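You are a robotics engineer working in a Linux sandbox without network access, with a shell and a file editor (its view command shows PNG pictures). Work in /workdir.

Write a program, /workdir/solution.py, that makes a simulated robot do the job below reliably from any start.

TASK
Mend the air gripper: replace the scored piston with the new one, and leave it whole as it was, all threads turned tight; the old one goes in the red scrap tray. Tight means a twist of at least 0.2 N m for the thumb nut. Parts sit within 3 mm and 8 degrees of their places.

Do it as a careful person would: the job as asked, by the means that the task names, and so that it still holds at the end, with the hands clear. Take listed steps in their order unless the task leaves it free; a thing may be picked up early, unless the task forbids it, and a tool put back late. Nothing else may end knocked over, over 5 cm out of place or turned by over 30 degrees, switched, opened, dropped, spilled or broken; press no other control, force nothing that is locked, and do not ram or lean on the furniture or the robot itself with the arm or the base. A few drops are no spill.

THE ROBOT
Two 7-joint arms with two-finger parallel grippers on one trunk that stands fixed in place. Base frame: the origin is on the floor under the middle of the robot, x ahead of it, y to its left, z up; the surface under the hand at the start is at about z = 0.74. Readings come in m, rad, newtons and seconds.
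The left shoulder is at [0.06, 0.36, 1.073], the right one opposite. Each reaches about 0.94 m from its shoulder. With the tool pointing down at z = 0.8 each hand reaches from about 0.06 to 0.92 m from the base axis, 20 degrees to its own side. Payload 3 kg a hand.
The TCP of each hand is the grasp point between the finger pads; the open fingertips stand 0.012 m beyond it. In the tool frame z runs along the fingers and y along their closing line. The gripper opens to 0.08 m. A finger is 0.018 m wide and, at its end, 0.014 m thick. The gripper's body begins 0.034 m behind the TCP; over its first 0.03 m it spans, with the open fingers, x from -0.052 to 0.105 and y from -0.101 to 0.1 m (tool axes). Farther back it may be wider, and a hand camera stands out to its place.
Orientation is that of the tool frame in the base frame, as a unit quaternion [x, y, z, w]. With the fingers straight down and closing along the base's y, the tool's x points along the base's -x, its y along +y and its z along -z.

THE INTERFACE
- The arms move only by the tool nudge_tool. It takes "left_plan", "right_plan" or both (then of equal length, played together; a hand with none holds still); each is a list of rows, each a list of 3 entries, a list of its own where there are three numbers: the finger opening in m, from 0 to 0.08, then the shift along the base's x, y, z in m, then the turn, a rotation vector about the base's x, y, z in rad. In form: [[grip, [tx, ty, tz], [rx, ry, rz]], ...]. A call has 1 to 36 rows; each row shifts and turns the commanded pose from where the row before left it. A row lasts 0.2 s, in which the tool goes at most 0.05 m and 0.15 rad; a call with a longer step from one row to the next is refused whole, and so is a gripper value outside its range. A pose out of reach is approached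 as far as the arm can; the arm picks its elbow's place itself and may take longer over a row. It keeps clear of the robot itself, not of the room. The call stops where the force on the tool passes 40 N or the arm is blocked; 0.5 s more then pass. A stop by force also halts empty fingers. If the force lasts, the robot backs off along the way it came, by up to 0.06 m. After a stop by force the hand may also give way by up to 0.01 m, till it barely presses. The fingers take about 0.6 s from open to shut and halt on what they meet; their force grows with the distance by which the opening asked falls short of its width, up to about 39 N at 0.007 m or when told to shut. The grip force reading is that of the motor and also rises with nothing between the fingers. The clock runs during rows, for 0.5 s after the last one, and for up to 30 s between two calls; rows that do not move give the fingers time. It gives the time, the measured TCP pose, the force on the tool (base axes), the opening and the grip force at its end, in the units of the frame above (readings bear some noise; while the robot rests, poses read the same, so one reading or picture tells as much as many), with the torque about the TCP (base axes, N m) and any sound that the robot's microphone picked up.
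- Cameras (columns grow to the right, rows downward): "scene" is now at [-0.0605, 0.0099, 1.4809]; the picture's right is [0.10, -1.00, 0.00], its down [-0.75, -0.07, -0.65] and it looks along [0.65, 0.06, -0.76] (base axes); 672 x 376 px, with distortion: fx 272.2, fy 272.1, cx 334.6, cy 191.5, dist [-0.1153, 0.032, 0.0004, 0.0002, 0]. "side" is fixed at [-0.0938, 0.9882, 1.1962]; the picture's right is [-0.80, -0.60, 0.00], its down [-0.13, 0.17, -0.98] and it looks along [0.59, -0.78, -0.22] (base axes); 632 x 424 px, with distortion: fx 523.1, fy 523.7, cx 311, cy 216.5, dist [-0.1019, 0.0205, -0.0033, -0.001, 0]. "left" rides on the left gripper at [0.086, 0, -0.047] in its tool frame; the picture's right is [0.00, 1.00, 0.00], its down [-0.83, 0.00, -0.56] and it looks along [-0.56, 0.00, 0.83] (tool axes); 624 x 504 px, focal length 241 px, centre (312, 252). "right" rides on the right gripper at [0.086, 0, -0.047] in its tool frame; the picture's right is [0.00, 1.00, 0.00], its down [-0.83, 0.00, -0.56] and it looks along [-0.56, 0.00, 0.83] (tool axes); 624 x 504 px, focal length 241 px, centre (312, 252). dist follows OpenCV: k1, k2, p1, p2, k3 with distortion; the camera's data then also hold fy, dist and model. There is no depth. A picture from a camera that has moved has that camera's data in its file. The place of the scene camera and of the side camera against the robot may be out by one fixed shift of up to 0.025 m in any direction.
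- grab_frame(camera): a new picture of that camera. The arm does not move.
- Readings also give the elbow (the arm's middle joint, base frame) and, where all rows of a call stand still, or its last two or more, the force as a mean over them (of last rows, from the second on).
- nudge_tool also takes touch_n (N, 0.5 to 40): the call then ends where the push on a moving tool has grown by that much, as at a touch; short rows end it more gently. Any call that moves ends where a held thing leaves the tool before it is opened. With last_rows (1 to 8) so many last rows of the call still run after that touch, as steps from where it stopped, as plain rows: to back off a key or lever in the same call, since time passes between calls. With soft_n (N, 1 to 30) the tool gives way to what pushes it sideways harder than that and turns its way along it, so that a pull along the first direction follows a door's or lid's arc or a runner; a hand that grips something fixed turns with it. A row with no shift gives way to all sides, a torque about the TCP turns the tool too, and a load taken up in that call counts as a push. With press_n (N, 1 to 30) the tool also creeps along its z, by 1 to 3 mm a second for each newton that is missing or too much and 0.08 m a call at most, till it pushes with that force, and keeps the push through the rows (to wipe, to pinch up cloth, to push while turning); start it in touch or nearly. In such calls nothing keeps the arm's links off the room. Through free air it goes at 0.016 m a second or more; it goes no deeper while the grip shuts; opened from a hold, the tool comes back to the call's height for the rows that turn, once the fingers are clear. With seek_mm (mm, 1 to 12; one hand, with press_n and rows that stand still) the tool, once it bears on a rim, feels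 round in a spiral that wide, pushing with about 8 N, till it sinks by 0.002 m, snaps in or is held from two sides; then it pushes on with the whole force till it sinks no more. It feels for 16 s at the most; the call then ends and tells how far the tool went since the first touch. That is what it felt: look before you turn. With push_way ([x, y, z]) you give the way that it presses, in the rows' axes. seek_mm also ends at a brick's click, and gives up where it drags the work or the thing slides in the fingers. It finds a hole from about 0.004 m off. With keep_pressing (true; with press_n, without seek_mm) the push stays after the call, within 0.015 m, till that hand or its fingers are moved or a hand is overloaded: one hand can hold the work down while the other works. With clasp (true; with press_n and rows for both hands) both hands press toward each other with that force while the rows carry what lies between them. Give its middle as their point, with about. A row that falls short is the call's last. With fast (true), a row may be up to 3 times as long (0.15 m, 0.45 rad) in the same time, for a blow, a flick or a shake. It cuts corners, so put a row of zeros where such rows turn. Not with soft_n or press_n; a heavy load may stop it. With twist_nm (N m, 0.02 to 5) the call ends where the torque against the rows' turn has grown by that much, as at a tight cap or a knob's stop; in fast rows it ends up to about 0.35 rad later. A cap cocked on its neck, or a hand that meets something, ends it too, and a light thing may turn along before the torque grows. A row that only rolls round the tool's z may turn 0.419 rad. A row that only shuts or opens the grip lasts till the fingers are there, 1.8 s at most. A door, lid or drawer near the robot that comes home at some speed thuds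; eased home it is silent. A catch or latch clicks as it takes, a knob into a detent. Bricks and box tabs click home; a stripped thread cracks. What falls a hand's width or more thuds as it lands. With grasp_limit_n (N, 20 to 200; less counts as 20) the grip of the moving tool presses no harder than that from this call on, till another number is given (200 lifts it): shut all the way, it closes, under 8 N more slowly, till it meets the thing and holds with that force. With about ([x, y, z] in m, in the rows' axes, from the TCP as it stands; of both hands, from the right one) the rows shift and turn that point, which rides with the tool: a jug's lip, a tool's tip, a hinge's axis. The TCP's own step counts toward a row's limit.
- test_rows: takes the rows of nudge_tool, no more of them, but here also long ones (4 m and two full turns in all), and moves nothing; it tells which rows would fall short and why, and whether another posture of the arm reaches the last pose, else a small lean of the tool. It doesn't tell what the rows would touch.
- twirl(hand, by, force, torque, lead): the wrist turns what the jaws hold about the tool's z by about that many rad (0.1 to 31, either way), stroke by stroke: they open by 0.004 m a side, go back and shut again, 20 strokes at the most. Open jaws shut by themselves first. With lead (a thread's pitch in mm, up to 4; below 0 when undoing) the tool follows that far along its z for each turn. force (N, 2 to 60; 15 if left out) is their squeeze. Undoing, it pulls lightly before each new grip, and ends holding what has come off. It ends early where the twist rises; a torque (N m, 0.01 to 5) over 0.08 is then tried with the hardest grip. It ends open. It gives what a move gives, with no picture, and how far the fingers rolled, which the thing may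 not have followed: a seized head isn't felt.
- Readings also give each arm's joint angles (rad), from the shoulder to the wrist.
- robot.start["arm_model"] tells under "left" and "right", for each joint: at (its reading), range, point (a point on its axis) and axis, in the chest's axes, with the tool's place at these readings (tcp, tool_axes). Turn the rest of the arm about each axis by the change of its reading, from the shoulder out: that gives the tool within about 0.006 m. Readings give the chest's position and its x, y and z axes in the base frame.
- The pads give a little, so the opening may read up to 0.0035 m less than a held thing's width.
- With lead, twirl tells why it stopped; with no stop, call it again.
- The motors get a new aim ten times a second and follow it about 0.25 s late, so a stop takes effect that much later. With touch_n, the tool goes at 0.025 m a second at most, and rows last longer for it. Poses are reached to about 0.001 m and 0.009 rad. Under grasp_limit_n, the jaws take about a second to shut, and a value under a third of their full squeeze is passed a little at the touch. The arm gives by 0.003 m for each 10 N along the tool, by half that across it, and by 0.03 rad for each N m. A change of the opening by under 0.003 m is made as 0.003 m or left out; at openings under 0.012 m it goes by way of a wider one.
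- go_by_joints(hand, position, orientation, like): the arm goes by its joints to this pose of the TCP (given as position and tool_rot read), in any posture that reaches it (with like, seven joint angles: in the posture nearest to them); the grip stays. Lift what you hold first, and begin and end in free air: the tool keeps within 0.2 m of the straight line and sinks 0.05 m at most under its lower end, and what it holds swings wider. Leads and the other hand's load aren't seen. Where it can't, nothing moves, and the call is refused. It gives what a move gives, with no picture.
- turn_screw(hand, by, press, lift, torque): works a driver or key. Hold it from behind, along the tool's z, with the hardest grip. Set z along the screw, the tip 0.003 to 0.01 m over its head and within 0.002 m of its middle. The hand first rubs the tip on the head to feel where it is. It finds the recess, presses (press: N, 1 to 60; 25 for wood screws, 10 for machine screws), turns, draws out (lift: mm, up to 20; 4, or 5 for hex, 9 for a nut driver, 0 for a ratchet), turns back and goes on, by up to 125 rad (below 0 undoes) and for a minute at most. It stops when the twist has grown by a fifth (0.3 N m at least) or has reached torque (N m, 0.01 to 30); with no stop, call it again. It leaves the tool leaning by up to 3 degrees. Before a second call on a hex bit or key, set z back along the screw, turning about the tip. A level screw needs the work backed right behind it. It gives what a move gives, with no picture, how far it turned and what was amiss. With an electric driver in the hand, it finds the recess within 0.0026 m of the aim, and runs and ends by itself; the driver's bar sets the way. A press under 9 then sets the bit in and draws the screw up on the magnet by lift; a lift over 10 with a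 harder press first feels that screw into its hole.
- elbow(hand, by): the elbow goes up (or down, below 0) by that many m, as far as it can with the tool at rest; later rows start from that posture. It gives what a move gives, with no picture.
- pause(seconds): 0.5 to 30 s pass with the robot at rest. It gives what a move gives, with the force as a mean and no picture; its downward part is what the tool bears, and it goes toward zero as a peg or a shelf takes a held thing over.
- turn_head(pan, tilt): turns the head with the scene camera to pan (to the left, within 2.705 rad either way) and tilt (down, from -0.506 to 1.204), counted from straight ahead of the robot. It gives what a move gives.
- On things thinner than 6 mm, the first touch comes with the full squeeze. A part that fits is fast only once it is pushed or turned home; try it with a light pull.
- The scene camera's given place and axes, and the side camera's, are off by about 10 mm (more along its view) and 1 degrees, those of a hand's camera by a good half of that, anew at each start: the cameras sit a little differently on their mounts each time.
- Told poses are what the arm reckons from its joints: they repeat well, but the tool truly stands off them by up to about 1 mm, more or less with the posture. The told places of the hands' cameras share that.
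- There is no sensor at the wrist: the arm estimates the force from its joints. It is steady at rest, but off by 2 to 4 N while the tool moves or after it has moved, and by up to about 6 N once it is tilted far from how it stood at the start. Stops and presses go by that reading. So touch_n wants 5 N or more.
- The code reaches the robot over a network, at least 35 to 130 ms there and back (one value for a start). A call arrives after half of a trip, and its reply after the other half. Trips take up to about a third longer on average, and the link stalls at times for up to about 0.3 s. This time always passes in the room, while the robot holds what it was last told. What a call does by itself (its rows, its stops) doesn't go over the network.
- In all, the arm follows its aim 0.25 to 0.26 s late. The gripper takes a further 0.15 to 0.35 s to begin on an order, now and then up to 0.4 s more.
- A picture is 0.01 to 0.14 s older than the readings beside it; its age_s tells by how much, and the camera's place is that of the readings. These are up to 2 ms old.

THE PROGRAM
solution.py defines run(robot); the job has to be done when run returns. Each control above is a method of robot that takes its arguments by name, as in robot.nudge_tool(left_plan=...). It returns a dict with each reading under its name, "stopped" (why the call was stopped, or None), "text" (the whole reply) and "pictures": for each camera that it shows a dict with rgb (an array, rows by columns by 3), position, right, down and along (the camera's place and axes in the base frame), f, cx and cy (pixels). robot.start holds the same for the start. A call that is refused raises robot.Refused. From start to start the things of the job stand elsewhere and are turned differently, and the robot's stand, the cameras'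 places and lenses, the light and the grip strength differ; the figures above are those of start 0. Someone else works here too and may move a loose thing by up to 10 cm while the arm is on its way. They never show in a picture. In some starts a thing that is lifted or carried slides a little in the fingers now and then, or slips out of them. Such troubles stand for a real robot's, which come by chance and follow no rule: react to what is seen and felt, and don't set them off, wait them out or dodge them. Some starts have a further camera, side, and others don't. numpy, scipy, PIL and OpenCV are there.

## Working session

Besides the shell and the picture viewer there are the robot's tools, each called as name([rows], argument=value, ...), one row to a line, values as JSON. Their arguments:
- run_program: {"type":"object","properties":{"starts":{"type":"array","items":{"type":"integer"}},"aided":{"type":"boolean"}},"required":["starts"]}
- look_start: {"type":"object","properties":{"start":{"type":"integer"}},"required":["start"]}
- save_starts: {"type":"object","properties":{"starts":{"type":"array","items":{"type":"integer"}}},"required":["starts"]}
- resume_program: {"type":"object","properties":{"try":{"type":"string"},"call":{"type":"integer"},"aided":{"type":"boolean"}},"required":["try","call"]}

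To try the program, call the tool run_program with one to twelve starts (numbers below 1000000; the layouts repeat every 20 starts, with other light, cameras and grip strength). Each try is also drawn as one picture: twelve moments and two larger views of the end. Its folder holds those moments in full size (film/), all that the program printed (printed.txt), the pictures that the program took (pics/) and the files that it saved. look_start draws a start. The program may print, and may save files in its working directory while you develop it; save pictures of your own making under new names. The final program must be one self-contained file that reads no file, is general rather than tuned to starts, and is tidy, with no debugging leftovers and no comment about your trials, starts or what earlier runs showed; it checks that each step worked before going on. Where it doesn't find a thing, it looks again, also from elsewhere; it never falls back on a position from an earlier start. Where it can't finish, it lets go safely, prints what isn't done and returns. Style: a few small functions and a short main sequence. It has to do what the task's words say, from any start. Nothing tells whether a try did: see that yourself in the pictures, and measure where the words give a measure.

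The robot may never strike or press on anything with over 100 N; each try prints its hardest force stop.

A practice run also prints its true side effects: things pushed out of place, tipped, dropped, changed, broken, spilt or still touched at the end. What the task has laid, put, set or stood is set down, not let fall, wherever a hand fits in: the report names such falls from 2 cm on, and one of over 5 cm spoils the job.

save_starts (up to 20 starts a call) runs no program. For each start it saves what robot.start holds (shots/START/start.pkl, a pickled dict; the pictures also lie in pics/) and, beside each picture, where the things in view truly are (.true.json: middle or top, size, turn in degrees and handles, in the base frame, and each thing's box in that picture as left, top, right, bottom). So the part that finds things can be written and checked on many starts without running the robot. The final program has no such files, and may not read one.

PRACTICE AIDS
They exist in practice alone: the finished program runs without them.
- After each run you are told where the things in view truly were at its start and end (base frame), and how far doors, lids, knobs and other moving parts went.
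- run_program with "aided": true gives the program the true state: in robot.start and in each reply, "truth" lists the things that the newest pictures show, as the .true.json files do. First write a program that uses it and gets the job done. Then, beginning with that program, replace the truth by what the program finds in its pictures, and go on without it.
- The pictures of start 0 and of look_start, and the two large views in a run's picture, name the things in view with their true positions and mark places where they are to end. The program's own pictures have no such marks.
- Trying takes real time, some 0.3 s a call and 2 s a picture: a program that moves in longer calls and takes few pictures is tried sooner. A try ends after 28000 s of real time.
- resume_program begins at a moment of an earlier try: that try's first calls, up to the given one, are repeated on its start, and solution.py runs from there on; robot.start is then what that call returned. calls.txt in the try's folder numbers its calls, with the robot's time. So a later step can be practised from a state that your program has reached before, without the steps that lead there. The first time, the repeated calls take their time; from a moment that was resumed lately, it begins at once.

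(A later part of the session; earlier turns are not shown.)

run_program(starts=[61,62,63,64,65,66,67,68,69,70,71,72], aided=true)

```text
start 61: the program ran to its end; ended at 1334 s after 771 calls; force stops 0; side effects: none; picture: runs/022_start61/film.png
truly, at the start (base frame, m): new piston middle [0.608, 0.26, 0.77], turned -168.0 degrees; guide plate middle [0.62, 0.1, 0.813], turned -90.0 degrees; brass wedge middle [0.62, 0.1, 0.82], turned -90.0 degrees; gripper jaw middle [0.62, 0.069, 0.847], turned -90.0 degrees; gripper jaw middle [0.62, 0.13, 0.847], turned 90.0 degrees; cover plate middle [0.62, 0.1, 0.834], turned -90.0 degrees; thumb nut middle [0.62, 0.17, 0.848], turned -90.0 degrees; thumb nut middle [0.62, 0.03, 0.848], turned -90.0 degrees; scrap top [0.61, -0.24, 0.744], turned -90.0 degrees; red scrap tray middle [0.61, -0.24, 0.757], turned -90.0 degrees; leaflet middle [0.836, 0.089, 0.873], turned -80.0 degrees
truly, at the end (base frame, m): new piston middle [0.608, 0.26, 0.77], turned -168.0 degrees; guide plate middle [0.62, 0.1, 0.813], turned -90.0 degrees; brass wedge middle [0.62, 0.1, 0.82], turned -90.0 degrees; gripper jaw middle [0.433, 0.002, 0.752], turned 132.0 degrees; gripper jaw middle [0.61, 0.347, 0.779], turned 91.0 degrees; cover plate middle [0.491, 0.284, 0.744], turned -90.0 degrees; thumb nut middle [0.42, 0.15, 0.75], turned -89.0 degrees; thumb nut middle [0.422, 0.013, 0.75], turned -92.0 degrees; scrap top [0.61, -0.24, 0.744], turned -90.0 degrees
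Trying again: the left hand was stopped on its way, or has lost its load.
Trying again: the left hand was stopped on its way, or has lost its load.
Trying again: the left hand was stopped on its way, or has lost its load.
Trying again: the left hand was stopped on its way, or has lost its load.
Trying again: the left hand was stopped on its way, or has lost its load.
Trying again: the left hand was stopped on its way, or has lost its load.
Trying again: there is no room to grasp or push the jaw.
Trying again: there is no room to grasp or push the jaw.
The air gripper is not mended: the jaw is not in its place.

start 62: the program ran to its end; ended at 1982 s after 1109 calls; force stops 2, the hardest at 40 N; side effects: none; picture: runs/022_start62/film.png
truly, at the start (base frame, m): new piston middle [0.527, 0.127, 0.77], turned -173.0 degrees; guide plate middle [0.67, 0.15, 0.813], turned -90.0 degrees; brass wedge middle [0.67, 0.15, 0.82], turned -90.0 degrees; gripper jaw middle [0.67, 0.119, 0.847], turned -90.0 degrees; gripper jaw middle [0.67, 0.18, 0.847], turned 90.0 degrees; cover plate middle [0.67, 0.15, 0.834], turned -90.0 degrees; thumb nut middle [0.67, 0.22, 0.848], turned -90.0 degrees; thumb nut middle [0.67, 0.08, 0.848], turned -90.0 degrees; scrap top [0.66, -0.19, 0.744], turned -90.0 degrees; red scrap tray middle [0.66, -0.19, 0.757], turned -90.0 degrees
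truly, at the end (base frame, m): new piston middle [0.67, 0.149, 0.794], turned -143.0 degrees; guide plate middle [0.67, 0.149, 0.813], turned -90.0 degrees; brass wedge middle [0.67, 0.15, 0.82], turned -90.0 degrees; gripper jaw middle [0.67, 0.119, 0.847], turned -90.0 degrees; gripper jaw middle [0.67, 0.18, 0.847], turned 90.0 degrees; cover plate middle [0.67, 0.15, 0.834], turned -90.0 degrees; thumb nut middle [0.67, 0.22, 0.848], turned -130.0 degrees; thumb nut middle [0.67, 0.08, 0.848], turned -113.0 degrees; scored piston middle [0.636, -0.191, 0.774], turned -90.0 degrees; scrap top [0.66, -0.19, 0.744], turned -90.0 degrees
Trying again: the left hand was stopped on its way, or has lost its load.
Trying again: the left hand was stopped on its way, or has lost its load.
Trying again: the right hand was stopped on its way, or has lost its load.
Trying again: the left hand was stopped on its way, or has lost its load.
Trying again: the left hand was stopped on its way, or has lost its load.
Trying again: the left hand was stopped on its way, or has lost its load.
Trying again: the left hand was stopped on its way, or has lost its load.
Trying again: the left hand was stopped on its way, or has lost its load.

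start 63: the program ran to its end; ended at 1390 s after 738 calls; force stops 0; side effects: none; picture: runs/022_start63/film.png
truly, at the start (base frame, m): new piston middle [0.436, 0.134, 0.77], turned 161.0 degrees; guide plate middle [0.57, 0.15, 0.813], turned -90.0 degrees; brass wedge middle [0.57, 0.15, 0.82], turned -90.0 degrees; gripper jaw middle [0.57, 0.119, 0.847], turned -90.0 degrees; gripper jaw middle [0.57, 0.18, 0.847], turned 90.0 degrees; cover plate middle [0.57, 0.15, 0.834], turned -90.0 degrees; thumb nut middle [0.57, 0.22, 0.848], turned -90.0 degrees; thumb nut middle [0.57, 0.08, 0.848], turned -90.0 degrees; scrap top [0.56, -0.19, 0.744], turned -90.0 degrees; leaflet middle [0.805, 0.254, 0.873], turned -108.0 degrees; red scrap tray middle [0.56, -0.19, 0.757], turned -90.0 degrees
truly, at the end (base frame, m): new piston middle [0.57, 0.15, 0.794], turned 162.0 degrees; guide plate middle [0.57, 0.15, 0.813], turned -90.0 degrees; brass wedge middle [0.57, 0.15, 0.82], turned -90.0 degrees; gripper jaw middle [0.57, 0.119, 0.847], turned -90.0 degrees; gripper jaw middle [0.571, 0.18, 0.847], turned 90.0 degrees; cover plate middle [0.57, 0.15, 0.834], turned -90.0 degrees; thumb nut middle [0.57, 0.22, 0.848], turned -114.0 degrees; thumb nut middle [0.57, 0.08, 0.848], turned -104.0 degrees; scored piston middle [0.561, -0.19, 0.774], turned -92.0 degrees; scrap top [0.56, -0.19, 0.744], turned -90.0 degrees
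Trying again: the left hand was stopped on its way, or has lost its load.
Trying again: the left hand was stopped on its way, or has lost its load.

start 64: the program ran to its end; ended at 1894 s after 1057 calls; force stops 0; side effects: none; picture: runs/022_start64/film.png
truly, at the start (base frame, m): new piston middle [0.571, 0.425, 0.77], turned 139.0 degrees; guide plate middle [0.67, 0.15, 0.813], turned -90.0 degrees; brass wedge middle [0.67, 0.15, 0.82], turned -90.0 degrees; gripper jaw middle [0.67, 0.119, 0.847], turned -90.0 degrees; gripper jaw middle [0.67, 0.18, 0.847], turned 90.0 degrees; cover plate middle [0.67, 0.15, 0.834], turned -90.0 degrees; thumb nut middle [0.67, 0.22, 0.848], turned -90.0 degrees; thumb nut middle [0.67, 0.08, 0.848], turned -90.0 degrees; scrap top [0.66, -0.19, 0.744], turned -90.0 degrees; red scrap tray middle [0.66, -0.19, 0.757], turned -90.0 degrees
truly, at the end (base frame, m): new piston middle [0.67, 0.15, 0.794], turned 139.0 degrees; guide plate middle [0.67, 0.15, 0.813], turned -90.0 degrees; brass wedge middle [0.67, 0.15, 0.82], turned -90.0 degrees; gripper jaw middle [0.67, 0.181, 0.847], turned 90.0 degrees; gripper jaw middle [0.67, 0.12, 0.847], turned -90.0 degrees; cover plate middle [0.67, 0.15, 0.834], turned -90.0 degrees; thumb nut middle [0.67, 0.22, 0.848], turned -136.0 degrees; thumb nut middle [0.67, 0.08, 0.848], turned -116.0 degrees; scored piston middle [0.659, -0.191, 0.774], turned -90.0 degrees; scrap top [0.66, -0.19, 0.744], turned -90.0 degrees
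Trying again: the left hand was stopped on its way, or has lost its load.
Trying again: the left hand was stopped on its way, or has lost its load.
Trying again: the left hand was stopped on its way, or has lost its load.

start 65: the program ran to its end; ended at 1593 s after 883 calls; force stops 0; side effects: none; picture: runs/022_start65/film.png
truly, at the start (base frame, m): new piston middle [0.617, 0.152, 0.77], turned -157.0 degrees; guide plate middle [0.62, 0.0, 0.813], turned -90.0 degrees; brass wedge middle [0.62, 0.0, 0.82], turned -90.0 degrees; gripper jaw middle [0.62, -0.031, 0.847], turned -90.0 degrees; gripper jaw middle [0.62, 0.03, 0.847], turned 90.0 degrees; cover plate middle [0.62, 0.0, 0.834], turned -90.0 degrees; thumb nut middle [0.62, 0.07, 0.848], turned -90.0 degrees; thumb nut middle [0.62, -0.07, 0.848], turned -90.0 degrees; scrap top [0.61, -0.34, 0.744], turned -90.0 degrees; red scrap tray middle [0.61, -0.34, 0.757], turned -90.0 degrees
truly, at the end (base frame, m): new piston middle [0.62, 0.0, 0.794], turned -149.0 degrees; guide plate middle [0.62, -0.001, 0.813], turned -90.0 degrees; brass wedge middle [0.62, 0.0, 0.82], turned -90.0 degrees; gripper jaw middle [0.62, -0.031, 0.847], turned -90.0 degrees; gripper jaw middle [0.62, 0.03, 0.847], turned 90.0 degrees; cover plate middle [0.62, -0.001, 0.834], turned -90.0 degrees; thumb nut middle [0.62, 0.07, 0.848], turned -172.0 degrees; thumb nut middle [0.62, -0.07, 0.848], turned -116.0 degrees; scored piston middle [0.61, -0.34, 0.774], turned -90.0 degrees; scrap top [0.61, -0.34, 0.744], turned -90.0 degrees; red scrap tray middle [0.61, -0.34, 0.757], turned -90.0 degrees
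Trying again: the left hand was stopped on its way, or has lost its load.
Trying again: the left hand was stopped on its way, or has lost its load.

start 66: the program ran to its end; ended at 1616 s after 938 calls; force stops 1, the hardest at 40 N; side effects: none; picture: runs/022_start66/film.png
truly, at the start (base frame, m): new piston middle [0.439, 0.031, 0.77], turned -68.0 degrees; guide plate middle [0.62, -0.05, 0.813], turned -90.0 degrees; brass wedge middle [0.62, -0.05, 0.82], turned -90.0 degrees; gripper jaw middle [0.62, -0.081, 0.847], turned -90.0 degrees; gripper jaw middle [0.62, -0.02, 0.847], turned 90.0 degrees; cover plate middle [0.62, -0.05, 0.834], turned -90.0 degrees; thumb nut middle [0.62, 0.02, 0.848], turned -90.0 degrees; thumb nut middle [0.62, -0.12, 0.848], turned -90.0 degrees; scrap top [0.61, -0.39, 0.744], turned -90.0 degrees; red scrap tray middle [0.61, -0.39, 0.757], turned -90.0 degrees; leaflet middle [0.787, -0.041, 0.873], turned -87.0 degrees
truly, at the end (base frame, m): new piston middle [0.62, -0.05, 0.794], turned -68.0 degrees; guide plate middle [0.62, -0.05, 0.813], turned -90.0 degrees; brass wedge middle [0.62, -0.05, 0.82], turned -91.0 degrees; gripper jaw middle [0.62, -0.082, 0.847], turned -90.0 degrees; gripper jaw middle [0.62, -0.02, 0.847], turned 90.0 degrees; cover plate middle [0.62, -0.05, 0.834], turned -90.0 degrees; thumb nut middle [0.62, 0.02, 0.848], turned 180.0 degrees; thumb nut middle [0.62, -0.12, 0.848], turned -117.0 degrees; scored piston middle [0.61, -0.391, 0.774], turned -90.0 degrees; scrap top [0.61, -0.39, 0.744], turned -90.0 degrees; red scrap tray middle [0.61, -0.39, 0.757], turned -90.0 degrees
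Trying again: the left hand was stopped on its way, or has lost its load.
Trying again: the left hand was stopped on its way, or has lost its load.
Trying again: the left hand was stopped on its way, or has lost its load.

start 67: the program ran to its end; ended at 1976 s after 1182 calls; force stops 0; side effects: none; picture: runs/022_start67/film.png
truly, at the start (base frame, m): new piston middle [0.475, 0.202, 0.77], turned -138.0 degrees; guide plate middle [0.62, 0.05, 0.813], turned -90.0 degrees; brass wedge middle [0.62, 0.05, 0.82], turned -90.0 degrees; gripper jaw middle [0.62, 0.019, 0.847], turned -90.0 degrees; gripper jaw middle [0.62, 0.081, 0.847], turned 90.0 degrees; cover plate middle [0.62, 0.05, 0.834], turned -90.0 degrees; thumb nut middle [0.62, 0.12, 0.848], turned -90.0 degrees; thumb nut middle [0.62, -0.02, 0.848], turned -90.0 degrees; scrap top [0.61, -0.29, 0.744], turned -90.0 degrees; red scrap tray middle [0.61, -0.29, 0.757], turned -90.0 degrees; leaflet middle [0.907, 0.174, 0.873], turned -79.0 degrees
truly, at the end (base frame, m): new piston middle [0.62, 0.05, 0.794], turned -139.0 degrees; guide plate middle [0.62, 0.05, 0.813], turned -90.0 degrees; brass wedge middle [0.62, 0.05, 0.82], turned 90.0 degrees; gripper jaw middle [0.62, 0.019, 0.847], turned -90.0 degrees; gripper jaw middle [0.62, 0.08, 0.847], turned 90.0 degrees; cover plate middle [0.506, 0.01, 0.744], turned -91.0 degrees; thumb nut middle [0.467, 0.043, 0.75], turned -85.0 degrees; thumb nut middle [0.471, -0.157, 0.75], turned -106.0 degrees; scored piston middle [0.609, -0.29, 0.774], turned -90.0 degrees; scrap top [0.61, -0.29, 0.744], turned -90.0 degrees
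Trying again: the left hand was stopped on its way, or has lost its load.
Trying again: the left hand was stopped on its way, or has lost its load.
Trying again: the left hand was stopped on its way, or has lost its load.
Trying again: the left hand was stopped on its way, or has lost its load.
Trying again: the left hand was stopped on its way, or has lost its load.
Trying again: the left hand was stopped on its way, or has lost its load.
Trying again: the left hand was stopped on its way, or has lost its load.
Trying again: the left hand was stopped on its way, or has lost its load.
Trying again: the left hand was stopped on its way, or has lost its load.
Trying again: there is no room to grasp or push the cover plate.
Trying again: there is no room to grasp or push the cover plate.
Trying again: there is no room to grasp or push the cover plate.
Trying again: there is no room to grasp or push the cover plate.
Trying again: there is no room to grasp or push the cover plate.
Trying again: there is no room to grasp or push the cover plate.
Trying again: there is no room to grasp or push the cover plate.
Trying again: there is no room to grasp or push the cover plate.
Trying again: there is no room to grasp or push the cover plate.
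Trying again: there is no room to grasp or push the cover plate.
Trying again: there is no room to grasp or push the cover plate.
Trying again: there is no room to grasp or push the cover plate.
The air gripper is not mended: the cover plate is not in its place.

start 68: the program ran to its end; ended at 2706 s after 1183 calls; force stops 0; side effects: none; picture: runs/022_start68/film.png
truly, at the start (base frame, m): new piston middle [0.31, 0.248, 0.77], turned 90.0 degrees; guide plate middle [0.57, 0.0, 0.813], turned -90.0 degrees; brass wedge middle [0.57, 0.0, 0.82], turned -90.0 degrees; gripper jaw middle [0.57, -0.031, 0.847], turned -90.0 degrees; gripper jaw middle [0.57, 0.03, 0.847], turned 90.0 degrees; cover plate middle [0.57, 0.0, 0.834], turned -90.0 degrees; thumb nut middle [0.57, 0.07, 0.848], turned -90.0 degrees; thumb nut middle [0.57, -0.07, 0.848], turned -90.0 degrees; scrap top [0.56, -0.34, 0.744], turned -90.0 degrees; red scrap tray middle [0.56, -0.34, 0.757], turned -90.0 degrees; leaflet middle [0.809, 0.095, 0.873], turned -74.0 degrees
truly, at the end (base frame, m): new piston middle [0.57, 0.0, 0.794], turned 60.0 degrees; guide plate middle [0.369, -0.301, 0.757], turned -90.0 degrees; brass wedge middle [0.496, 0.19, 0.749], turned -90.0 degrees; gripper jaw middle [0.39, -0.137, 0.779], turned -90.0 degrees; gripper jaw middle [0.37, 0.036, 0.779], turned 90.0 degrees; cover plate middle [0.492, -0.12, 0.744], turned -89.0 degrees; thumb nut middle [0.55, 0.27, 0.75], turned -92.0 degrees; thumb nut middle [0.37, -0.05, 0.75], turned -90.0 degrees; scored piston middle [0.56, -0.341, 0.774], turned -91.0 degrees; scrap top [0.56, -0.34, 0.744], turned -90.0 degrees; red scrap tray middle [0.56, -0.34, 0.757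], turned -90.0 degrees
Trying again: the left hand was stopped on its way, or has lost its load.
Trying again: the right hand was stopped on its way, or has lost its load.
Trying again: the scored piston cannot be found.
Trying again: the scored piston cannot be found.
Trying again: the right hand was stopped on its way, or has lost its load.
Trying again: the right hand was stopped on its way, or has lost its load.
Trying again: the right hand was stopped on its way, or has lost its load.
Trying again: the right hand was stopped on its way, or has lost its load.
Trying again: the left hand was stopped on its way, or has lost its load.
Trying again: there is no room to grasp or push the new piston.
Trying again: there is no room to grasp or push the new piston.
Trying again: there is no room to grasp or push the new piston.
Trying again: there is no room to grasp or push the new piston.
Trying again: there is no room to grasp or push the new piston.
Trying again: there is no room to grasp or push the new piston.
Trying again: there is no room to grasp or push the new piston.
Trying again: there is no room to grasp or push the new piston.
Trying again: there is no room to grasp or push the new piston.
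The air gripper is not mended: the new piston is not in its place.

start 69: the program ran to its end; ended at 1504 s after 838 calls; force stops 2, the hardest at 40 N; side effects: none; picture: runs/022_start69/film.png
truly, at the start (base frame, m): new piston middle [0.408, 0.084, 0.77], turned -4.0 degrees; guide plate middle [0.57, 0.05, 0.813], turned -90.0 degrees; brass wedge middle [0.57, 0.05, 0.82], turned -90.0 degrees; gripper jaw middle [0.57, 0.019, 0.847], turned -90.0 degrees; gripper jaw middle [0.57, 0.08, 0.847], turned 90.0 degrees; cover plate middle [0.57, 0.05, 0.834], turned -90.0 degrees; thumb nut middle [0.57, 0.12, 0.848], turned -90.0 degrees; thumb nut middle [0.57, -0.02, 0.848], turned -90.0 degrees; scrap top [0.56, -0.29, 0.744], turned -90.0 degrees; red scrap tray middle [0.56, -0.29, 0.757], turned -90.0 degrees; leaflet middle [0.811, 0.14, 0.873], turned -78.0 degrees
truly, at the end (base frame, m): new piston middle [0.57, 0.05, 0.794], turned -34.0 degrees; guide plate middle [0.57, 0.05, 0.813], turned -90.0 degrees; brass wedge middle [0.57, 0.05, 0.82], turned -90.0 degrees; gripper jaw middle [0.571, 0.019, 0.847], turned -90.0 degrees; gripper jaw middle [0.57, 0.08, 0.847], turned 90.0 degrees; cover plate middle [0.57, 0.051, 0.834], turned -90.0 degrees; thumb nut middle [0.57, 0.12, 0.848], turned -133.0 degrees; thumb nut middle [0.57, -0.02, 0.848], turned -73.0 degrees; scored piston middle [0.559, -0.291, 0.774], turned -90.0 degrees; scrap top [0.56, -0.29, 0.744], turned -90.0 degrees; red scrap tray middle [0.56, -0.29, 0.757], turned -90.0 degrees
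Trying again: the left hand was stopped on its way, or has lost its load.
Trying again: the left hand was stopped on its way, or has lost its load.

start 70: the program ran to its end; ended at 2061 s after 1243 calls; force stops 2, the hardest at 40 N; side effects: none; picture: runs/022_start70/film.png
truly, at the start (base frame, m): new piston middle [0.572, 0.385, 0.77], turned -122.0 degrees; guide plate middle [0.57, 0.1, 0.813], turned -90.0 degrees; brass wedge middle [0.57, 0.1, 0.82], turned -90.0 degrees; gripper jaw middle [0.57, 0.069, 0.847], turned -90.0 degrees; gripper jaw middle [0.57, 0.131, 0.847], turned 90.0 degrees; cover plate middle [0.57, 0.1, 0.834], turned -90.0 degrees; thumb nut middle [0.57, 0.17, 0.848], turned -90.0 degrees; thumb nut middle [0.57, 0.03, 0.848], turned -90.0 degrees; scrap top [0.56, -0.24, 0.744], turned -90.0 degrees; red scrap tray middle [0.56, -0.24, 0.757], turned -90.0 degrees
truly, at the end (base frame, m): new piston middle [0.57, 0.1, 0.794], turned -121.0 degrees; guide plate middle [0.57, 0.1, 0.813], turned -90.0 degrees; brass wedge middle [0.57, 0.1, 0.82], turned -90.0 degrees; gripper jaw middle [0.57, 0.069, 0.847], turned -90.0 degrees; gripper jaw middle [0.57, 0.131, 0.847], turned 90.0 degrees; cover plate middle [0.57, 0.1, 0.834], turned -90.0 degrees; thumb nut middle [0.57, 0.17, 0.848], turned -76.0 degrees; thumb nut middle [0.57, 0.03, 0.848], turned 127.0 degrees; scored piston middle [0.56, -0.24, 0.774], turned -96.0 degrees; scrap top [0.56, -0.24, 0.744], turned -90.0 degrees
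Trying again: the left hand was stopped on its way, or has lost its load.
Trying again: the left hand was stopped on its way, or has lost its load.
Trying again: the left hand was stopped on its way, or has lost its load.
Trying again: the left hand was stopped on its way, or has lost its load.
Trying again: the left hand was stopped on its way, or has lost its load.
Trying again: the left hand was stopped on its way, or has lost its load.
Trying again: the left hand was stopped on its way, or has lost its load.
Trying again: the left hand was stopped on its way, or has lost its load.
Trying again: the left hand was stopped on its way, or has lost its load.
Trying again: the left hand was stopped on its way, or has lost its load.

start 71: the program ran to its end; ended at 1042 s after 604 calls; force stops 0; side effects: none; picture: runs/022_start71/film.png
truly, at the start (base frame, m): new piston middle [0.512, 0.195, 0.77], turned -114.0 degrees; guide plate middle [0.57, 0.05, 0.813], turned -90.0 degrees; brass wedge middle [0.57, 0.05, 0.82], turned -90.0 degrees; gripper jaw middle [0.57, 0.019, 0.847], turned -90.0 degrees; gripper jaw middle [0.57, 0.08, 0.847], turned 90.0 degrees; cover plate middle [0.57, 0.05, 0.834], turned -90.0 degrees; thumb nut middle [0.57, 0.12, 0.848], turned -90.0 degrees; thumb nut middle [0.57, -0.02, 0.848], turned -90.0 degrees; scrap top [0.56, -0.29, 0.744], turned -90.0 degrees; red scrap tray middle [0.56, -0.29, 0.757], turned -90.0 degrees; leaflet middle [0.86, 0.032, 0.873], turned -105.0 degrees
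truly, at the end (base frame, m): new piston middle [0.512, 0.195, 0.77], turned -114.0 degrees; guide plate middle [0.57, 0.05, 0.813], turned -90.0 degrees; brass wedge middle [0.35, 0.235, 0.752], turned 90.0 degrees; gripper jaw middle [0.331, 0.023, 0.779], turned -90.0 degrees; gripper jaw middle [0.56, 0.288, 0.779], turned 90.0 degrees; cover plate middle [0.422, -0.205, 0.744], turned -89.0 degrees; thumb nut middle [0.371, 0.1, 0.75], turned -91.0 degrees; thumb nut middle [0.371, -0.06, 0.75], turned -92.0 degrees; scored piston middle [0.57, 0.05, 0.794], turned -90.0 degrees; scrap top [0.56, -0.29, 0.744], turned -90.0 degrees; red scrap tray middle [0.56, -0.29, 0.757], turned -90.0 degrees
Trying again: the left hand was stopped on its way, or has lost its load.
Trying again: the left hand was stopped on its way, or has lost its load.
Trying again: the right hand was stopped on its way, or has lost its load.
Trying again: the right hand was stopped on its way, or has lost its load.
Trying again: the right hand was stopped on its way, or has lost its load.
Trying again: the right hand was stopped on its way, or has lost its load.
Trying again: the right hand was stopped on its way, or has lost its load.
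Trying again: the right hand was stopped on its way, or has lost its load.
Trying again: the right hand was stopped on its way, or has lost its load.
Trying again: the right hand was stopped on its way, or has lost its load.
The air gripper is not mended: the wedge is not in its place.

start 72: the program ran to its end; ended at 2203 s after 1224 calls; force stops 0; side effects: none; picture: runs/022_start72/film.png
truly, at the start (base frame, m): new piston middle [0.625, 0.257, 0.77], turned -164.0 degrees; guide plate middle [0.62, 0.1, 0.813], turned -90.0 degrees; brass wedge middle [0.62, 0.1, 0.82], turned -90.0 degrees; gripper jaw middle [0.62, 0.069, 0.847], turned -90.0 degrees; gripper jaw middle [0.62, 0.13, 0.847], turned 90.0 degrees; cover plate middle [0.62, 0.1, 0.834], turned -90.0 degrees; thumb nut middle [0.62, 0.17, 0.848], turned -90.0 degrees; thumb nut middle [0.62, 0.03, 0.848], turned -90.0 degrees; scrap top [0.61, -0.24, 0.744], turned -90.0 degrees; red scrap tray middle [0.61, -0.24, 0.757], turned -90.0 degrees
truly, at the end (base frame, m): new piston middle [0.62, 0.1, 0.794], turned -166.0 degrees; guide plate middle [0.62, 0.099, 0.813], turned -90.0 degrees; brass wedge middle [0.62, 0.1, 0.82], turned -90.0 degrees; gripper jaw middle [0.62, 0.069, 0.847], turned -90.0 degrees; gripper jaw middle [0.62, 0.13, 0.847], turned 90.0 degrees; cover plate middle [0.62, 0.101, 0.834], turned -90.0 degrees; thumb nut middle [0.62, 0.17, 0.848], turned -115.0 degrees; thumb nut middle [0.62, 0.03, 0.848], turned -116.0 degrees; scored piston middle [0.61, -0.24, 0.774], turned -91.0 degrees; scrap top [0.61, -0.24, 0.744], turned -90.0 degrees
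Trying again: the left hand was stopped on its way, or has lost its load.
Trying again: the left hand was stopped on its way, or has lost its load.
Trying again: the left hand was stopped on its way, or has lost its load.
Trying again: the left hand was stopped on its way, or has lost its load.
Trying again: the left hand was stopped on its way, or has lost its load.
Trying again: the fingers have not closed on the guide plate.
Trying again: the left hand was stopped on its way, or has lost its load.
Trying again: the left hand was stopped on its way, or has lost its load.
```

```bash
cd /workdir; F='^    \. \|^   pic\|unwind\|UNWOUND\|^  examine \|^  fit'; echo ==61; grep -v "$F" runs/022_start61/log.txt | cut -c1-140 | tail -75; echo ==71;  grep -v "$F" runs/022_start71/log.txt | cut -c1-140 | awk '/BRING wedge/{p=1} p' | head -50
```

```text
==61
  examined -> True jaw at [479 -6 759] h-179 t91 ERR [-0.7 -0.7 -0.4] true y91.0 t91
  STOCK jaw: ['thumb nut']
  examined -> True thumb nut at [420 9 750] h-0 t0 ERR [0.2 -0.5 0.5] true y-91.0 t0
  hold ok 1.13 vs 1.14 by 0.0 jaw at [480 -67 790] h-180 t16 ERR [-0.0 0.4 -0.0] true y-89.0 t16
  lowered ok short 0.5
  anyhow 0.86 jaw at [480 -5 759] h-180 t91 ERR [-1.0 -0.4 -0.3] true y90.0 t91
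  examined -> True jaw at [480 -5 759] h-180 t91 ERR [-1.0 -0.4 -0.3] true y90.0 t91
  examined -> True jaw at [480 -6 759] h180 t91 ERR [-1.0 -0.7 -0.1] true y90.0 t91
  STOCK jaw: ['thumb nut']
  examined -> True thumb nut at [420 9 750] h-0 t0 ERR [0.1 -0.7 0.5] true y-91.0 t0
  hold ok 1.13 vs 1.15 by 0.0 jaw at [480 -65 790] h-180 t16 ERR [-0.6 0.6 -0.3] true y-90.0 t16
  lowered ok short 0.2
  anyhow 0.85 jaw at [480 -4 759] h180 t91 ERR [-0.5 -0.4 -0.2] true y90.0 t91
  examined -> True jaw at [480 -4 759] h180 t91 ERR [-0.5 -0.4 -0.2] true y90.0 t91
  examined -> True jaw at [481 -5 759] h179 t91 ERR [-0.3 -0.5 -0.2] true y90.0 t91
  STOCK jaw: ['thumb nut']
  examined -> True thumb nut at [420 9 750] h0 t0 ERR [0.1 -0.7 0.5] true y-91.0 t0
  hold ok 1.12 vs 1.12 by 0.0 jaw at [480 -65 790] h180 t16 ERR [-0.3 0.3 0.5] true y-90.0 t16
  lowered ok short 0.6
  anyhow 0.84 jaw at [480 -4 758] h-180 t91 ERR [-1.0 0.1 -0.9] true y90.0 t91
  examined -> True jaw at [480 -4 758] h-180 t91 ERR [-1.0 0.1 -0.9] true y90.0 t91
  examined -> True jaw at [480 -4 759] h180 t91 ERR [-0.7 -0.2 0.0] true y90.0 t91
  STOCK jaw: ['thumb nut']
  examined -> True thumb nut at [420 9 750] h-0 t0 ERR [0.0 -0.5 0.5] true y-91.0 t0
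INJECT at row 4 of 10 lift
PRINT Trying again: the left hand was stopped on its way, or has lost its load.
  anyhow 0.89 jaw at [479 2 759] h179 t91 ERR [-0.6 0.4 -0.4] true y90.0 t91
  examined -> True jaw at [479 2 759] h179 t91 ERR [-0.6 0.4 -0.4] true y90.0 t91
  STOCK jaw: ['thumb nut']
  examined -> True thumb nut at [420 9 750] h-0 t0 ERR [0.3 -0.6 0.5] true y-91.0 t0
  hold ok 1.10 vs 1.14 by 0.0 jaw at [479 -66 790] h-180 t16 ERR [-0.6 0.0 0.3] true y-90.0 t16
  lowered ok short 0.7
  anyhow 0.84 jaw at [479 -4 758] h-180 t91 ERR [-1.0 0.1 -0.5] true y90.0 t91
  examined -> True jaw at [479 -4 758] h-180 t91 ERR [-1.0 0.1 -0.5] true y90.0 t91
  examined -> True jaw at [479 -4 759] h180 t91 ERR [-0.5 0.1 -0.3] true y90.0 t91
  STOCK jaw: ['thumb nut']
  examined -> True thumb nut at [420 9 750] h0 t0 ERR [0.1 -0.5 0.5] true y-91.0 t0
  hold ok 1.08 vs 1.13 by 0.0 jaw at [481 -66 790] h-180 t16 ERR [-0.4 0.8 0.6] true y-90.0 t16
  lowered ok short 0.6
  anyhow 0.84 jaw at [480 -7 758] h-180 t91 ERR [-0.5 0.2 -0.8] true y90.0 t91
  examined -> True jaw at [480 -7 758] h-180 t91 ERR [-0.5 0.2 -0.8] true y90.0 t91
  examined -> True jaw at [481 -7 759] h180 t91 ERR [-0.3 0.1 0.0] true y90.0 t91
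  STOCK jaw: ['thumb nut']
  examined -> True thumb nut at [420 9 750] h-0 t0 ERR [0.0 -0.7 0.5] true y-91.0 t0
PRINT Trying again: the left hand was stopped on its way, or has lost its load.
  anyhow 0.85 jaw at [481 -6 759] h180 t91 ERR [-0.1 0.1 -0.4] true y90.0 t91
  examined -> True jaw at [481 -6 759] h180 t91 ERR [-0.1 0.1 -0.4] true y90.0 t91
  examined -> True jaw at [481 -6 759] h180 t91 ERR [-0.0 -0.3 -0.3] true y90.0 t91
  STOCK jaw: ['thumb nut']
  examined -> True thumb nut at [420 10 750] h0 t0 ERR [0.2 -0.4 0.5] true y-91.0 t0
  hold ok 1.13 vs 1.14 by 0.0 jaw at [480 -66 789] h180 t16 ERR [-0.2 -0.0 0.4] true y-90.0 t16
  lowered ok short 0.4
  anyhow 0.86 jaw at [480 -6 759] h180 t91 ERR [-0.7 0.4 -0.4] true y90.0 t91
  examined -> True jaw at [480 -6 759] h180 t91 ERR [-0.7 0.4 -0.4] true y90.0 t91
  examined -> True jaw at [480 -6 759] h180 t91 ERR [-0.6 0.3 -0.1] true y90.0 t91
  STOCK jaw: ['thumb nut']
  examined -> True thumb nut at [420 9 750] h-0 t0 ERR [-0.3 -0.6 0.5] true y-91.0 t0
PRINT Trying again: the left hand was stopped on its way, or has lost its load.
  anyhow 0.63 jaw at [432 2 752] h-51 t90 ERR [-0.5 0.2 0.1] true y132.0 t90
  examined -> True jaw at [432 2 752] h-51 t90 ERR [-0.5 0.2 0.1] true y132.0 t90
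  examined -> True jaw at [433 2 751] h-51 t90 ERR [-0.3 -0.0 -0.8] true y132.0 t90
  STOCK jaw: ['thumb nut']
  anyhow 0.93 thumb nut at [422 13 750] h-1 t0 ERR [-0.2 -0.2 0.3] true y-92.0 t0
  examined -> True thumb nut at [422 13 750] h0 t0 ERR [-0.2 -0.2 0.5] true y-92.0 t0
  PUSHED False jaw at [433 2 751] h-51 t90 ERR [-0.3 -0.0 -0.8] true y132.0 t90
  MAKE_ROOM jaw: ['thumb nut']
PRINT Trying again: there is no room to grasp or push the jaw.
  examined -> True jaw at [432 2 751] h-50 t90 ERR [-0.8 0.2 -0.5] true y132.0 t90
  STOCK jaw: ['thumb nut']
  examined -> True thumb nut at [422 13 750] h-0 t0 ERR [-0.3 -0.2 0.5] true y-92.0 t0
  PUSHED False jaw at [432 2 751] h-50 t90 ERR [-0.8 0.2 -0.5] true y132.0 t90
  MAKE_ROOM jaw: ['thumb nut']
PRINT Trying again: there is no room to grasp or push the jaw.
PRINT The air gripper is not mended: the jaw is not in its place.
END 1334.1 calls 771 wall 1616 cpu 162
==71
BRING wedge -> None t=538.0 c310 wall=804
  examined -> True wedge at [569 49 819] h-0 t0 ERR [-0.6 -1.5 -1.5] true y-90.0 t0
INJECT at row 6 of 15 across
PRINT Trying again: the left hand was stopped on its way, or has lost its load.
  anyhow 0.53 wedge at [442 -39 747] h-1 t116 ERR [-0.6 1.1 -1.9] true y-90.0 t0
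  examined -> True wedge at [442 -39 747] h-1 t116 ERR [-0.6 1.1 -1.9] true y-90.0 t0
  examined -> True wedge at [443 -39 749] h-0 t116 ERR [-0.4 1.0 -0.2] true y-90.0 t0
  STOCK wedge: ['thumb nut', 'jaw']
  examined -> True thumb nut at [370 -60 750] h-0 t0 ERR [-0.9 -0.4 0.5] true y-92.0 t0
  examined -> True jaw at [330 23 779] h180 t0 ERR [-0.8 -0.3 0.0] true y-90.0 t0
PRINT Trying again: the left hand was stopped on its way, or has lost its load.
  anyhow 0.68 wedge at [496 80 743] h52 t178 ERR [-0.2 -3.4 -4.7] true y142.0 t180
  examined -> True wedge at [496 80 743] h52 t178 ERR [-0.2 -3.4 -4.7] true y142.0 t180
  anyhow 0.85 wedge at [496 82 747] h52 t180 ERR [-0.5 -0.6 -1.0] true y142.0 t180
  examined -> True wedge at [496 82 747] h52 t180 ERR [-0.5 -0.6 -1.0] true y142.0 t180
  STOCK wedge: ['new piston']
  examined -> True new piston at [512 194 770] h-0 t0 ERR [-0.1 -1.2 0.0] true y-114.0 t0
  PUSHED True wedge at [496 122 748] h52 t180 ERR [-0.4 39.0 -0.5] true y142.0 t180
  anyhow 0.99 wedge at [489 110 747] h90 t178 ERR [-6.8 27.2 -1.4] true y142.0 t180
  examined -> True wedge at [489 110 747] h90 t178 ERR [-6.8 27.2 -1.4] true y142.0 t180
  STOCK wedge: ['new piston']
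  examined -> True new piston at [512 194 770] h0 t0 ERR [-0.2 -1.0 0.0] true y-114.0 t0
  PUSHED True wedge at [490 -9 746] h90 t178 ERR [-6.5 -92.3 -1.8] true y142.0 t180
  anyhow 0.92 wedge at [489 -2 747] h89 t178 ERR [-6.7 -85.0 -1.4] true y142.0 t180
  examined -> True wedge at [489 -2 747] h89 t178 ERR [-6.7 -85.0 -1.4] true y142.0 t180
  STOCK wedge: []
  hold ok 1.20 vs 1.25 by 0.0 wedge at [349 257 762] h-2 t118 ERR [-1.1 0.9 -1.8] true y90.0 t118
  lowered ok short -1.2
  examined -> True wedge at [350 256 751] h3 t118 ERR [0.1 0.2 -0.9] true y90.0 t118
  STOCK wedge: []
   test_rows: right hand would fall short: row 1, 2 (row 1: the arm would meet the other arm; short by 0.045 m and 0.209 rad; another postur
PRINT Trying again: the right hand was stopped on its way, or has lost its load.
  examined -> True wedge at [350 256 751] h3 t118 ERR [0.2 0.2 -1.1] true y90.0 t118
  STOCK wedge: []
   test_rows: right hand would fall short: row 1, 2 (row 1: joint 2, 7 at its end (1 is at the shoulder); short by 0.033 m and 0.157 rad; an
   test_rows: right hand would fall short: row 1, 2 (row 1: the arm would meet the other arm; short by 0.044 m and 0.105 rad; another postur
PRINT Trying again: the right hand was stopped on its way, or has lost its load.
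  examined -> True wedge at [350 256 751] h2 t118 ERR [-0.1 0.0 -0.7] true y90.0 t118
  STOCK wedge: []
   test_rows: right hand would fall short: row 1, 2 (row 1: joint 2, 7 at its end (1 is at the shoulder); short by 0.033 m and 0.157 rad; an
   test_rows: right hand would fall short: row 1, 2 (row 1: the arm would meet the other arm; short by 0.044 m and 0.105 rad; another postur
PRINT Trying again: the right hand was stopped on its way, or has lost its load.
  examined -> True wedge at [350 256 751] h2 t118 ERR [0.1 0.1 -1.0] true y90.0 t118
  STOCK wedge: []
   test_rows: right hand would fall short: row 1, 2 (row 1: joint 7 at its end (1 is at the shoulder); short by 0.039 m and 0.209 rad; anoth
   test_rows: right hand would fall short: row 1, 2 (row 1: joint 7 at its end (1 is at the shoulder); short by 0.039 m and 0.105 rad; anoth
PRINT Trying again: the right hand was stopped on its way, or has lost its load.
  examined -> True wedge at [350 256 751] h2 t117 ERR [0.2 0.3 -1.0] true y90.0 t118
  STOCK wedge: []
   test_rows: right hand would fall short: row 1, 2 (row 1: joint 7 at its end (1 is at the shoulder); short by 0.044 m and 0.209 rad; anoth
```

```bash
cd /workdir; F='^    \. \|^   pic\|unwind\|UNWOUND\|^  examine \|^  fit'; echo ==67; grep -v "$F" runs/022_start67/log.txt | cut -c1-140 | awk '/BRING cover plate -> air/{p=1} p' | head -40; echo ==68;  grep -v "$F" runs/022_start68/log.txt | cut -c1-140 | awk '/BRING scored/{p=1} p' | head -120
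```

```text
==67
BRING cover plate -> air gripper t=1401.6 c837 wall=1753
  examined -> True cover plate at [369 44 744] h-0 t0 ERR [-0.6 0.1 0.0] true y-90.0 t0
INJECT at row 10 of 14 across
PRINT Trying again: the left hand was stopped on its way, or has lost its load.
  anyhow 0.89 cover plate at [530 55 768] h-20 t91 ERR [-1.9 0.5 0.7] true y-86.0 t90
  examined -> True cover plate at [530 55 768] h-20 t91 ERR [-1.9 0.5 0.7] true y-86.0 t90
  examined -> True cover plate at [531 53 766] h-34 t90 ERR [-1.2 -0.8 -0.5] true y-86.0 t90
  STOCK cover plate: ['thumb nut']
  examined -> True thumb nut at [471 44 750] h-0 t0 ERR [-0.2 -0.6 0.5] true y-83.0 t0
BRING cover plate -> None t=1490.7 c884 wall=1862
  examined -> True cover plate at [531 54 766] h-60 t90 ERR [-1.1 -0.3 -0.5] true y-86.0 t90
  PUSHED True cover plate at [471 156 766] h-60 t90 ERR [-34.3 103.1 10.9] true y-86.0 t156
  anyhow 0.67 cover plate at [504 49 749] h3 t16 ERR [-1.1 -4.0 -6.1] true y-86.0 t156
  examined -> True cover plate at [504 49 749] h3 t16 ERR [-1.1 -4.0 -6.1] true y-86.0 t156
  examined -> True cover plate at [503 52 750] h3 t16 ERR [-1.8 -0.5 -4.6] true y-86.0 t156
  STOCK cover plate: ['thumb nut']
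  examined -> True thumb nut at [468 44 750] h0 t0 ERR [-0.8 -0.6 0.5] true y-83.0 t0
  PUSHED False cover plate at [503 52 750] h3 t16 ERR [-1.8 -0.5 -4.6] true y-86.0 t156
  MAKE_ROOM cover plate: ['thumb nut']
PRINT Trying again: there is no room to grasp or push the cover plate.
  examined -> True cover plate at [503 52 750] h3 t16 ERR [-1.9 -0.8 -4.6] true y-86.0 t156
  STOCK cover plate: ['thumb nut']
  examined -> True thumb nut at [468 44 750] h0 t0 ERR [-0.8 -1.1 0.5] true y-83.0 t0
  PUSHED False cover plate at [503 52 750] h3 t16 ERR [-1.9 -0.8 -4.6] true y-86.0 t156
  MAKE_ROOM cover plate: ['thumb nut']
PRINT Trying again: there is no room to grasp or push the cover plate.
  examined -> True cover plate at [503 53 750] h3 t17 ERR [-1.6 -0.3 -5.1] true y-86.0 t156
  STOCK cover plate: ['thumb nut']
  examined -> True thumb nut at [468 44 750] h-0 t0 ERR [-0.9 -1.1 0.5] true y-83.0 t0
  PUSHED False cover plate at [503 53 750] h3 t17 ERR [-1.6 -0.3 -5.1] true y-86.0 t156
  MAKE_ROOM cover plate: ['thumb nut']
PRINT Trying again: there is no room to grasp or push the cover plate.
  examined -> True cover plate at [503 53 750] h3 t16 ERR [-1.8 -0.4 -4.7] true y-86.0 t156
  STOCK cover plate: ['thumb nut']
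  examined -> True thumb nut at [468 44 750] h0 t0 ERR [-0.6 -1.1 0.5] true y-83.0 t0
  PUSHED False cover plate at [503 53 750] h3 t16 ERR [-1.8 -0.4 -4.7] true y-86.0 t156
  MAKE_ROOM cover plate: ['thumb nut']
PRINT Trying again: there is no room to grasp or push the cover plate.
  examined -> True cover plate at [503 52 751] h3 t17 ERR [-1.9 -0.5 -4.5] true y-86.0 t156
  STOCK cover plate: ['thumb nut']
==68
BRING scored piston -> scrap tray t=641.5 c369 wall=882
  examined -> True scrap tray at [560 -340 758] h0 t0 ERR [-0.4 -0.3 0.5] true y-90.0 t0
  examined -> True scored piston at [569 0 793] h0 t0 ERR [0.3 0.0 -1.5] true y-90.0 t0
INJECT at row 1 of 17 across
PRINT Trying again: the right hand was stopped on its way, or has lost its load.
  examined -> True scrap tray at [560 -340 758] h0 t0 ERR [-0.4 -0.3 0.5] true y-90.0 t0
  anyhow 0.39 scored piston at [546 -16 824] h-49 t63 ERR [-22.5 -34.9 16.0] true y-92.0 t56
  examined -> False scored piston at [568 -48 890] h0 t0 ERR [-1.0 -67.4 81.6] true y-92.0 t56
 find scored piston
  anyhow 0.29 scored piston at [393 -102 805] h-7 t81
  examined -> False scored piston at [568 -48 890] h0 t0
  examined -> False scored piston at [568 -48 890] h0 t0
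  anyhow 0.13 scored piston at [595 -284 770] h-78 t62
  examined -> False scored piston at [568 -48 890] h0 t0
  anyhow 0.29 scored piston at [364 -250 784] h30 t111
  examined -> False scored piston at [568 -48 890] h0 t0
  anyhow 0.17 scored piston at [594 -267 768] h-122 t59
  examined -> False scored piston at [568 -48 890] h0 t0
  anyhow 0.34 scored piston at [377 -121 775] h-164 t43
  examined -> False scored piston at [568 -48 890] h0 t0
   test_rows: left hand would fall short: row 2 (row 2: joint 3 at its end (1 is at the shoulder); short by 0.012 m and 0.0 rad; no clear po
  anyhow 0.30 scored piston at [374 -181 770] h162 t105 ERR [-195.5 -200.2 -37.6] true y-92.0 t56
  examined -> False scored piston at [568 -48 890] h0 t0 ERR [-1.0 -67.4 81.6] true y-92.0 t56
  anyhow 0.24 scored piston at [599 -262 794] h-92 t89
  examined -> False scored piston at [568 -48 890] h0 t0
  anyhow 0.24 scored piston at [611 -377 771] h-22 t83
  examined -> False scored piston at [568 -48 890] h0 t0
PRINT Trying again: the scored piston cannot be found.
  examined -> True scrap tray at [560 -340 758] h0 t0 ERR [-0.3 -0.3 0.5] true y-90.0 t0
  anyhow 0.40 scored piston at [551 -12 808] h-50 t104 ERR [-17.7 -31.0 -0.3] true y-92.0 t56
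  examined -> False scored piston at [568 -48 890] h0 t0 ERR [-1.0 -67.4 81.6] true y-92.0 t56
 find scored piston
  anyhow 0.32 scored piston at [381 -95 812] h5 t68
  examined -> False scored piston at [568 -48 890] h0 t0
  examined -> False scored piston at [568 -48 890] h0 t0
  anyhow 0.24 scored piston at [614 -383 758] h141 t110
  examined -> False scored piston at [568 -48 890] h0 t0
  anyhow 0.29 scored piston at [392 -86 792] h-166 t58
  examined -> False scored piston at [568 -48 890] h0 t0
  anyhow 0.28 scored piston at [361 -250 788] h23 t104
  examined -> False scored piston at [568 -48 890] h0 t0
  anyhow 0.20 scored piston at [599 -283 758] h-94 t89
  examined -> False scored piston at [568 -48 890] h0 t0
   test_rows: left hand would fall short: row 2 (row 2: the arm is stretched; short by 0.017 m and 0.017 rad; no clear posture reaches the l
  anyhow 0.25 scored piston at [386 -134 785] h-24 t9 ERR [-183.4 -152.6 -23.0] true y-92.0 t56
  examined -> False scored piston at [568 -48 890] h0 t0 ERR [-1.0 -67.4 81.6] true y-92.0 t56
  anyhow 0.24 scored piston at [599 -262 795] h-92 t90
  examined -> False scored piston at [568 -48 890] h0 t0
  examined -> False scored piston at [568 -48 890] h0 t0
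PRINT Trying again: the scored piston cannot be found.
  examined -> True scrap tray at [559 -340 758] h0 t0 ERR [-0.5 -0.1 0.5] true y-90.0 t0
  anyhow 0.46 scored piston at [568 1 822] h60 t8 ERR [-0.8 -17.6 14.2] true y-92.0 t56
  examined -> True scored piston at [568 1 822] h60 t8 ERR [-0.8 -17.6 14.2] true y-92.0 t56
  anyhow 0.45 scored piston at [569 19 806] h-2 t56 ERR [0.1 0.4 -2.3] true y-92.0 t56
  examined -> True scored piston at [569 19 806] h-2 t56 ERR [0.1 0.4 -2.3] true y-92.0 t56
  STOCK scored piston: []
  hold SLID 1.10 vs 1.24 by 5.1 scored piston at [409 207 787] h-8 t6 ERR [-0.6 0.6 3.8] true y-92.0 t6
  hold ok 1.17 vs 1.18 by 0.0 scored piston at [400 217 781] h-8 t6 ERR [-0.3 0.7 3.5] true y-93.0 t6
  lowered ok short 3.6
  examined -> True scrap tray at [559 -340 758] h0 t0 ERR [-0.7 -0.4 0.5] true y-90.0 t0
  anyhow 0.62 scored piston at [400 214 769] h1 t0 ERR [-0.4 0.1 -0.9] true y-92.0 t0
  examined -> True scored piston at [400 214 770] h-0 t0 ERR [-0.5 0.1 0.0] true y-92.0 t0
  STOCK scored piston: ['new piston']
   test_rows: right hand would fall short: row 2 (row 2: the arm would meet the other arm; short by 0.0 m and 0.559 rad; another posture of 
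  examined -> True new piston at [309 248 770] h0 t0 ERR [-0.8 -0.3 0.0] true y90.0 t0
INJECT at row 0 of 25 across
PRINT Trying again: the right hand was stopped on its way, or has lost its load.
  examined -> True scrap tray at [560 -340 758] h0 t0 ERR [-0.3 -0.3 0.5] true y-90.0 t0
  anyhow 0.56 scored piston at [399 214 769] h0 t0 ERR [-0.6 0.6 -1.0] true y-92.0 t0
  examined -> True scored piston at [399 214 770] h0 t0 ERR [-0.6 0.6 0.0] true y-92.0 t0
  examined -> True scored piston at [400 213 770] h0 t0 ERR [0.2 0.3 0.0] true y-92.0 t0
  STOCK scored piston: ['new piston']
   test_rows: right hand would fall short: row 2 (row 2: the arm would meet the other arm; short by 0.0 m and 0.506 rad; another posture of 
  examined -> True new piston at [310 248 770] h-0 t0 ERR [-0.4 -0.4 0.0] true y90.0 t0
INJECT at row 17 of 25 across
PRINT Trying again: the right hand was stopped on its way, or has lost its load.
  examined -> True scrap tray at [560 -340 758] h0 t0 ERR [-0.2 -0.2 0.5] true y-90.0 t0
  anyhow 0.45 scored piston at [513 -176 777] h0 t0 ERR [-0.4 1.7 -1.1] true y-92.0 t0
  examined -> True scored piston at [513 -176 777] h0 t0 ERR [-0.4 1.7 -1.1] true y-92.0 t0
  examined -> True scored piston at [513 -177 776] h-0 t0 ERR [-0.5 0.5 -1.6] true y-92.0 t0
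  STOCK scored piston: ['cover plate', 'jaw']
  examined -> True cover plate at [492 -119 744] h1 t0 ERR [-0.3 1.1 0.0] true y-89.0 t0
  examined -> True jaw at [390 -136 779] h178 t0 ERR [-0.3 0.8 0.0] true y-90.0 t0
  hold ok 0.89 vs 0.94 by 0.0 scored piston at [560 -340 784] h0 t0 ERR [0.4 0.8 -2.0] true y-92.0 t0
  lowered ok short -1.5
  examined -> True scrap tray at [560 -340 758] h0 t0 ERR [-0.4 -0.2 0.5] true y-90.0 t0
  examined -> True scored piston at [560 -341 773] h0 t0 ERR [0.2 0.2 -1.3] true y-91.0 t0
BRING new piston -> air gripper t=1833.7 c858 wall=2344
   test_rows: right hand would fall short: row 2 (row 2: the arm would meet the other arm; short by 0.0 m and 0.541 rad; another posture of 
  examined -> True new piston at [310 248 770] h-0 t0 ERR [-0.4 -0.2 0.0] true y90.0 t0
   test_rows: right hand would fall short: row 1, 2 (row 1: the arm would meet the other arm; short by 0.007 m and 0.07 rad; another posture
   test_rows: right hand would fall short: row 2 (row 2: the arm would meet the other arm; short by 0.005 m and 0.035 rad; another posture o
INJECT at row 1 of 3 lift
PRINT Trying again: the right hand was stopped on its way, or has lost its load.
   test_rows: right hand would fall short: row 2 (row 2: the arm would meet the other arm; short by 0.0 m and 0.401 rad; another posture of 
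  anyhow 0.70 new piston at [310 247 769] h2 t0 ERR [-0.1 0.1 -0.7] true y90.0 t0
  examined -> True new piston at [310 247 770] h-0 t0 ERR [-0.0 0.1 0.0] true y90.0 t0
  STOCK new piston: []
   test_rows: right hand would fall short: row 2 (row 2: the arm would meet the other arm; short by 0.032 m and 0.297 rad; another posture o
PRINT Trying again: the right hand was stopped on its way, or has lost its load.
   test_rows: right hand would fall short: row 2 (row 2: the arm would meet the other arm; short by 0.0 m and 0.367 rad; another posture of 
  examined -> True new piston at [310 247 770] h-0 t0 ERR [-0.2 0.1 0.0] true y90.0 t0
  STOCK new piston: []
   test_rows: right hand would fall short: row 2 (row 2: the arm would meet the other arm; short by 0.026 m and 0.279 rad; another posture o
  hold ok 1.01 vs 1.04 by 0.0 new piston at [410 131 780] h-30 t0 ERR [-0.3 -0.3 0.1] true y61.0 t0
  lowered ok short 0.1
  examined -> True new piston at [410 131 770] h0 t0 ERR [0.2 0.2 0.0] true y60.0 t0
  STOCK new piston: ['jaw']
  examined -> True jaw at [370 36 779] h-1 t0 ERR [0.1 -0.0 0.0] true y90.0 t0
INJECT at row 1 of 3 lift
PRINT Trying again: the left hand was stopped on its way, or has lost its load.
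  anyhow 0.67 new piston at [411 131 770] h-0 t0 ERR [-0.3 0.1 -0.1] true y60.0 t0
  examined -> True new piston at [411 131 770] h-0 t0 ERR [-0.3 0.1 0.0] true y60.0 t0
  STOCK new piston: ['jaw']
  examined -> True jaw at [370 36 779] h-0 t0 ERR [-0.0 -0.5 0.0] true y90.0 t0
  hold ok 0.93 vs 0.94 by 0.0 new piston at [570 -0 836] h-0 t0 ERR [-0.1 -0.1 -0.1] true y60.0 t0
  lowered ok short 0.1
  anyhow 0.39 new piston at [549 0 823] h55 t140 ERR [-21.1 0.4 28.7] true y60.0 t0
  examined -> False new piston at [571 -0 794] h-0 t0 ERR [0.6 -0.1 0.1] true y60.0 t0
 find new piston
```

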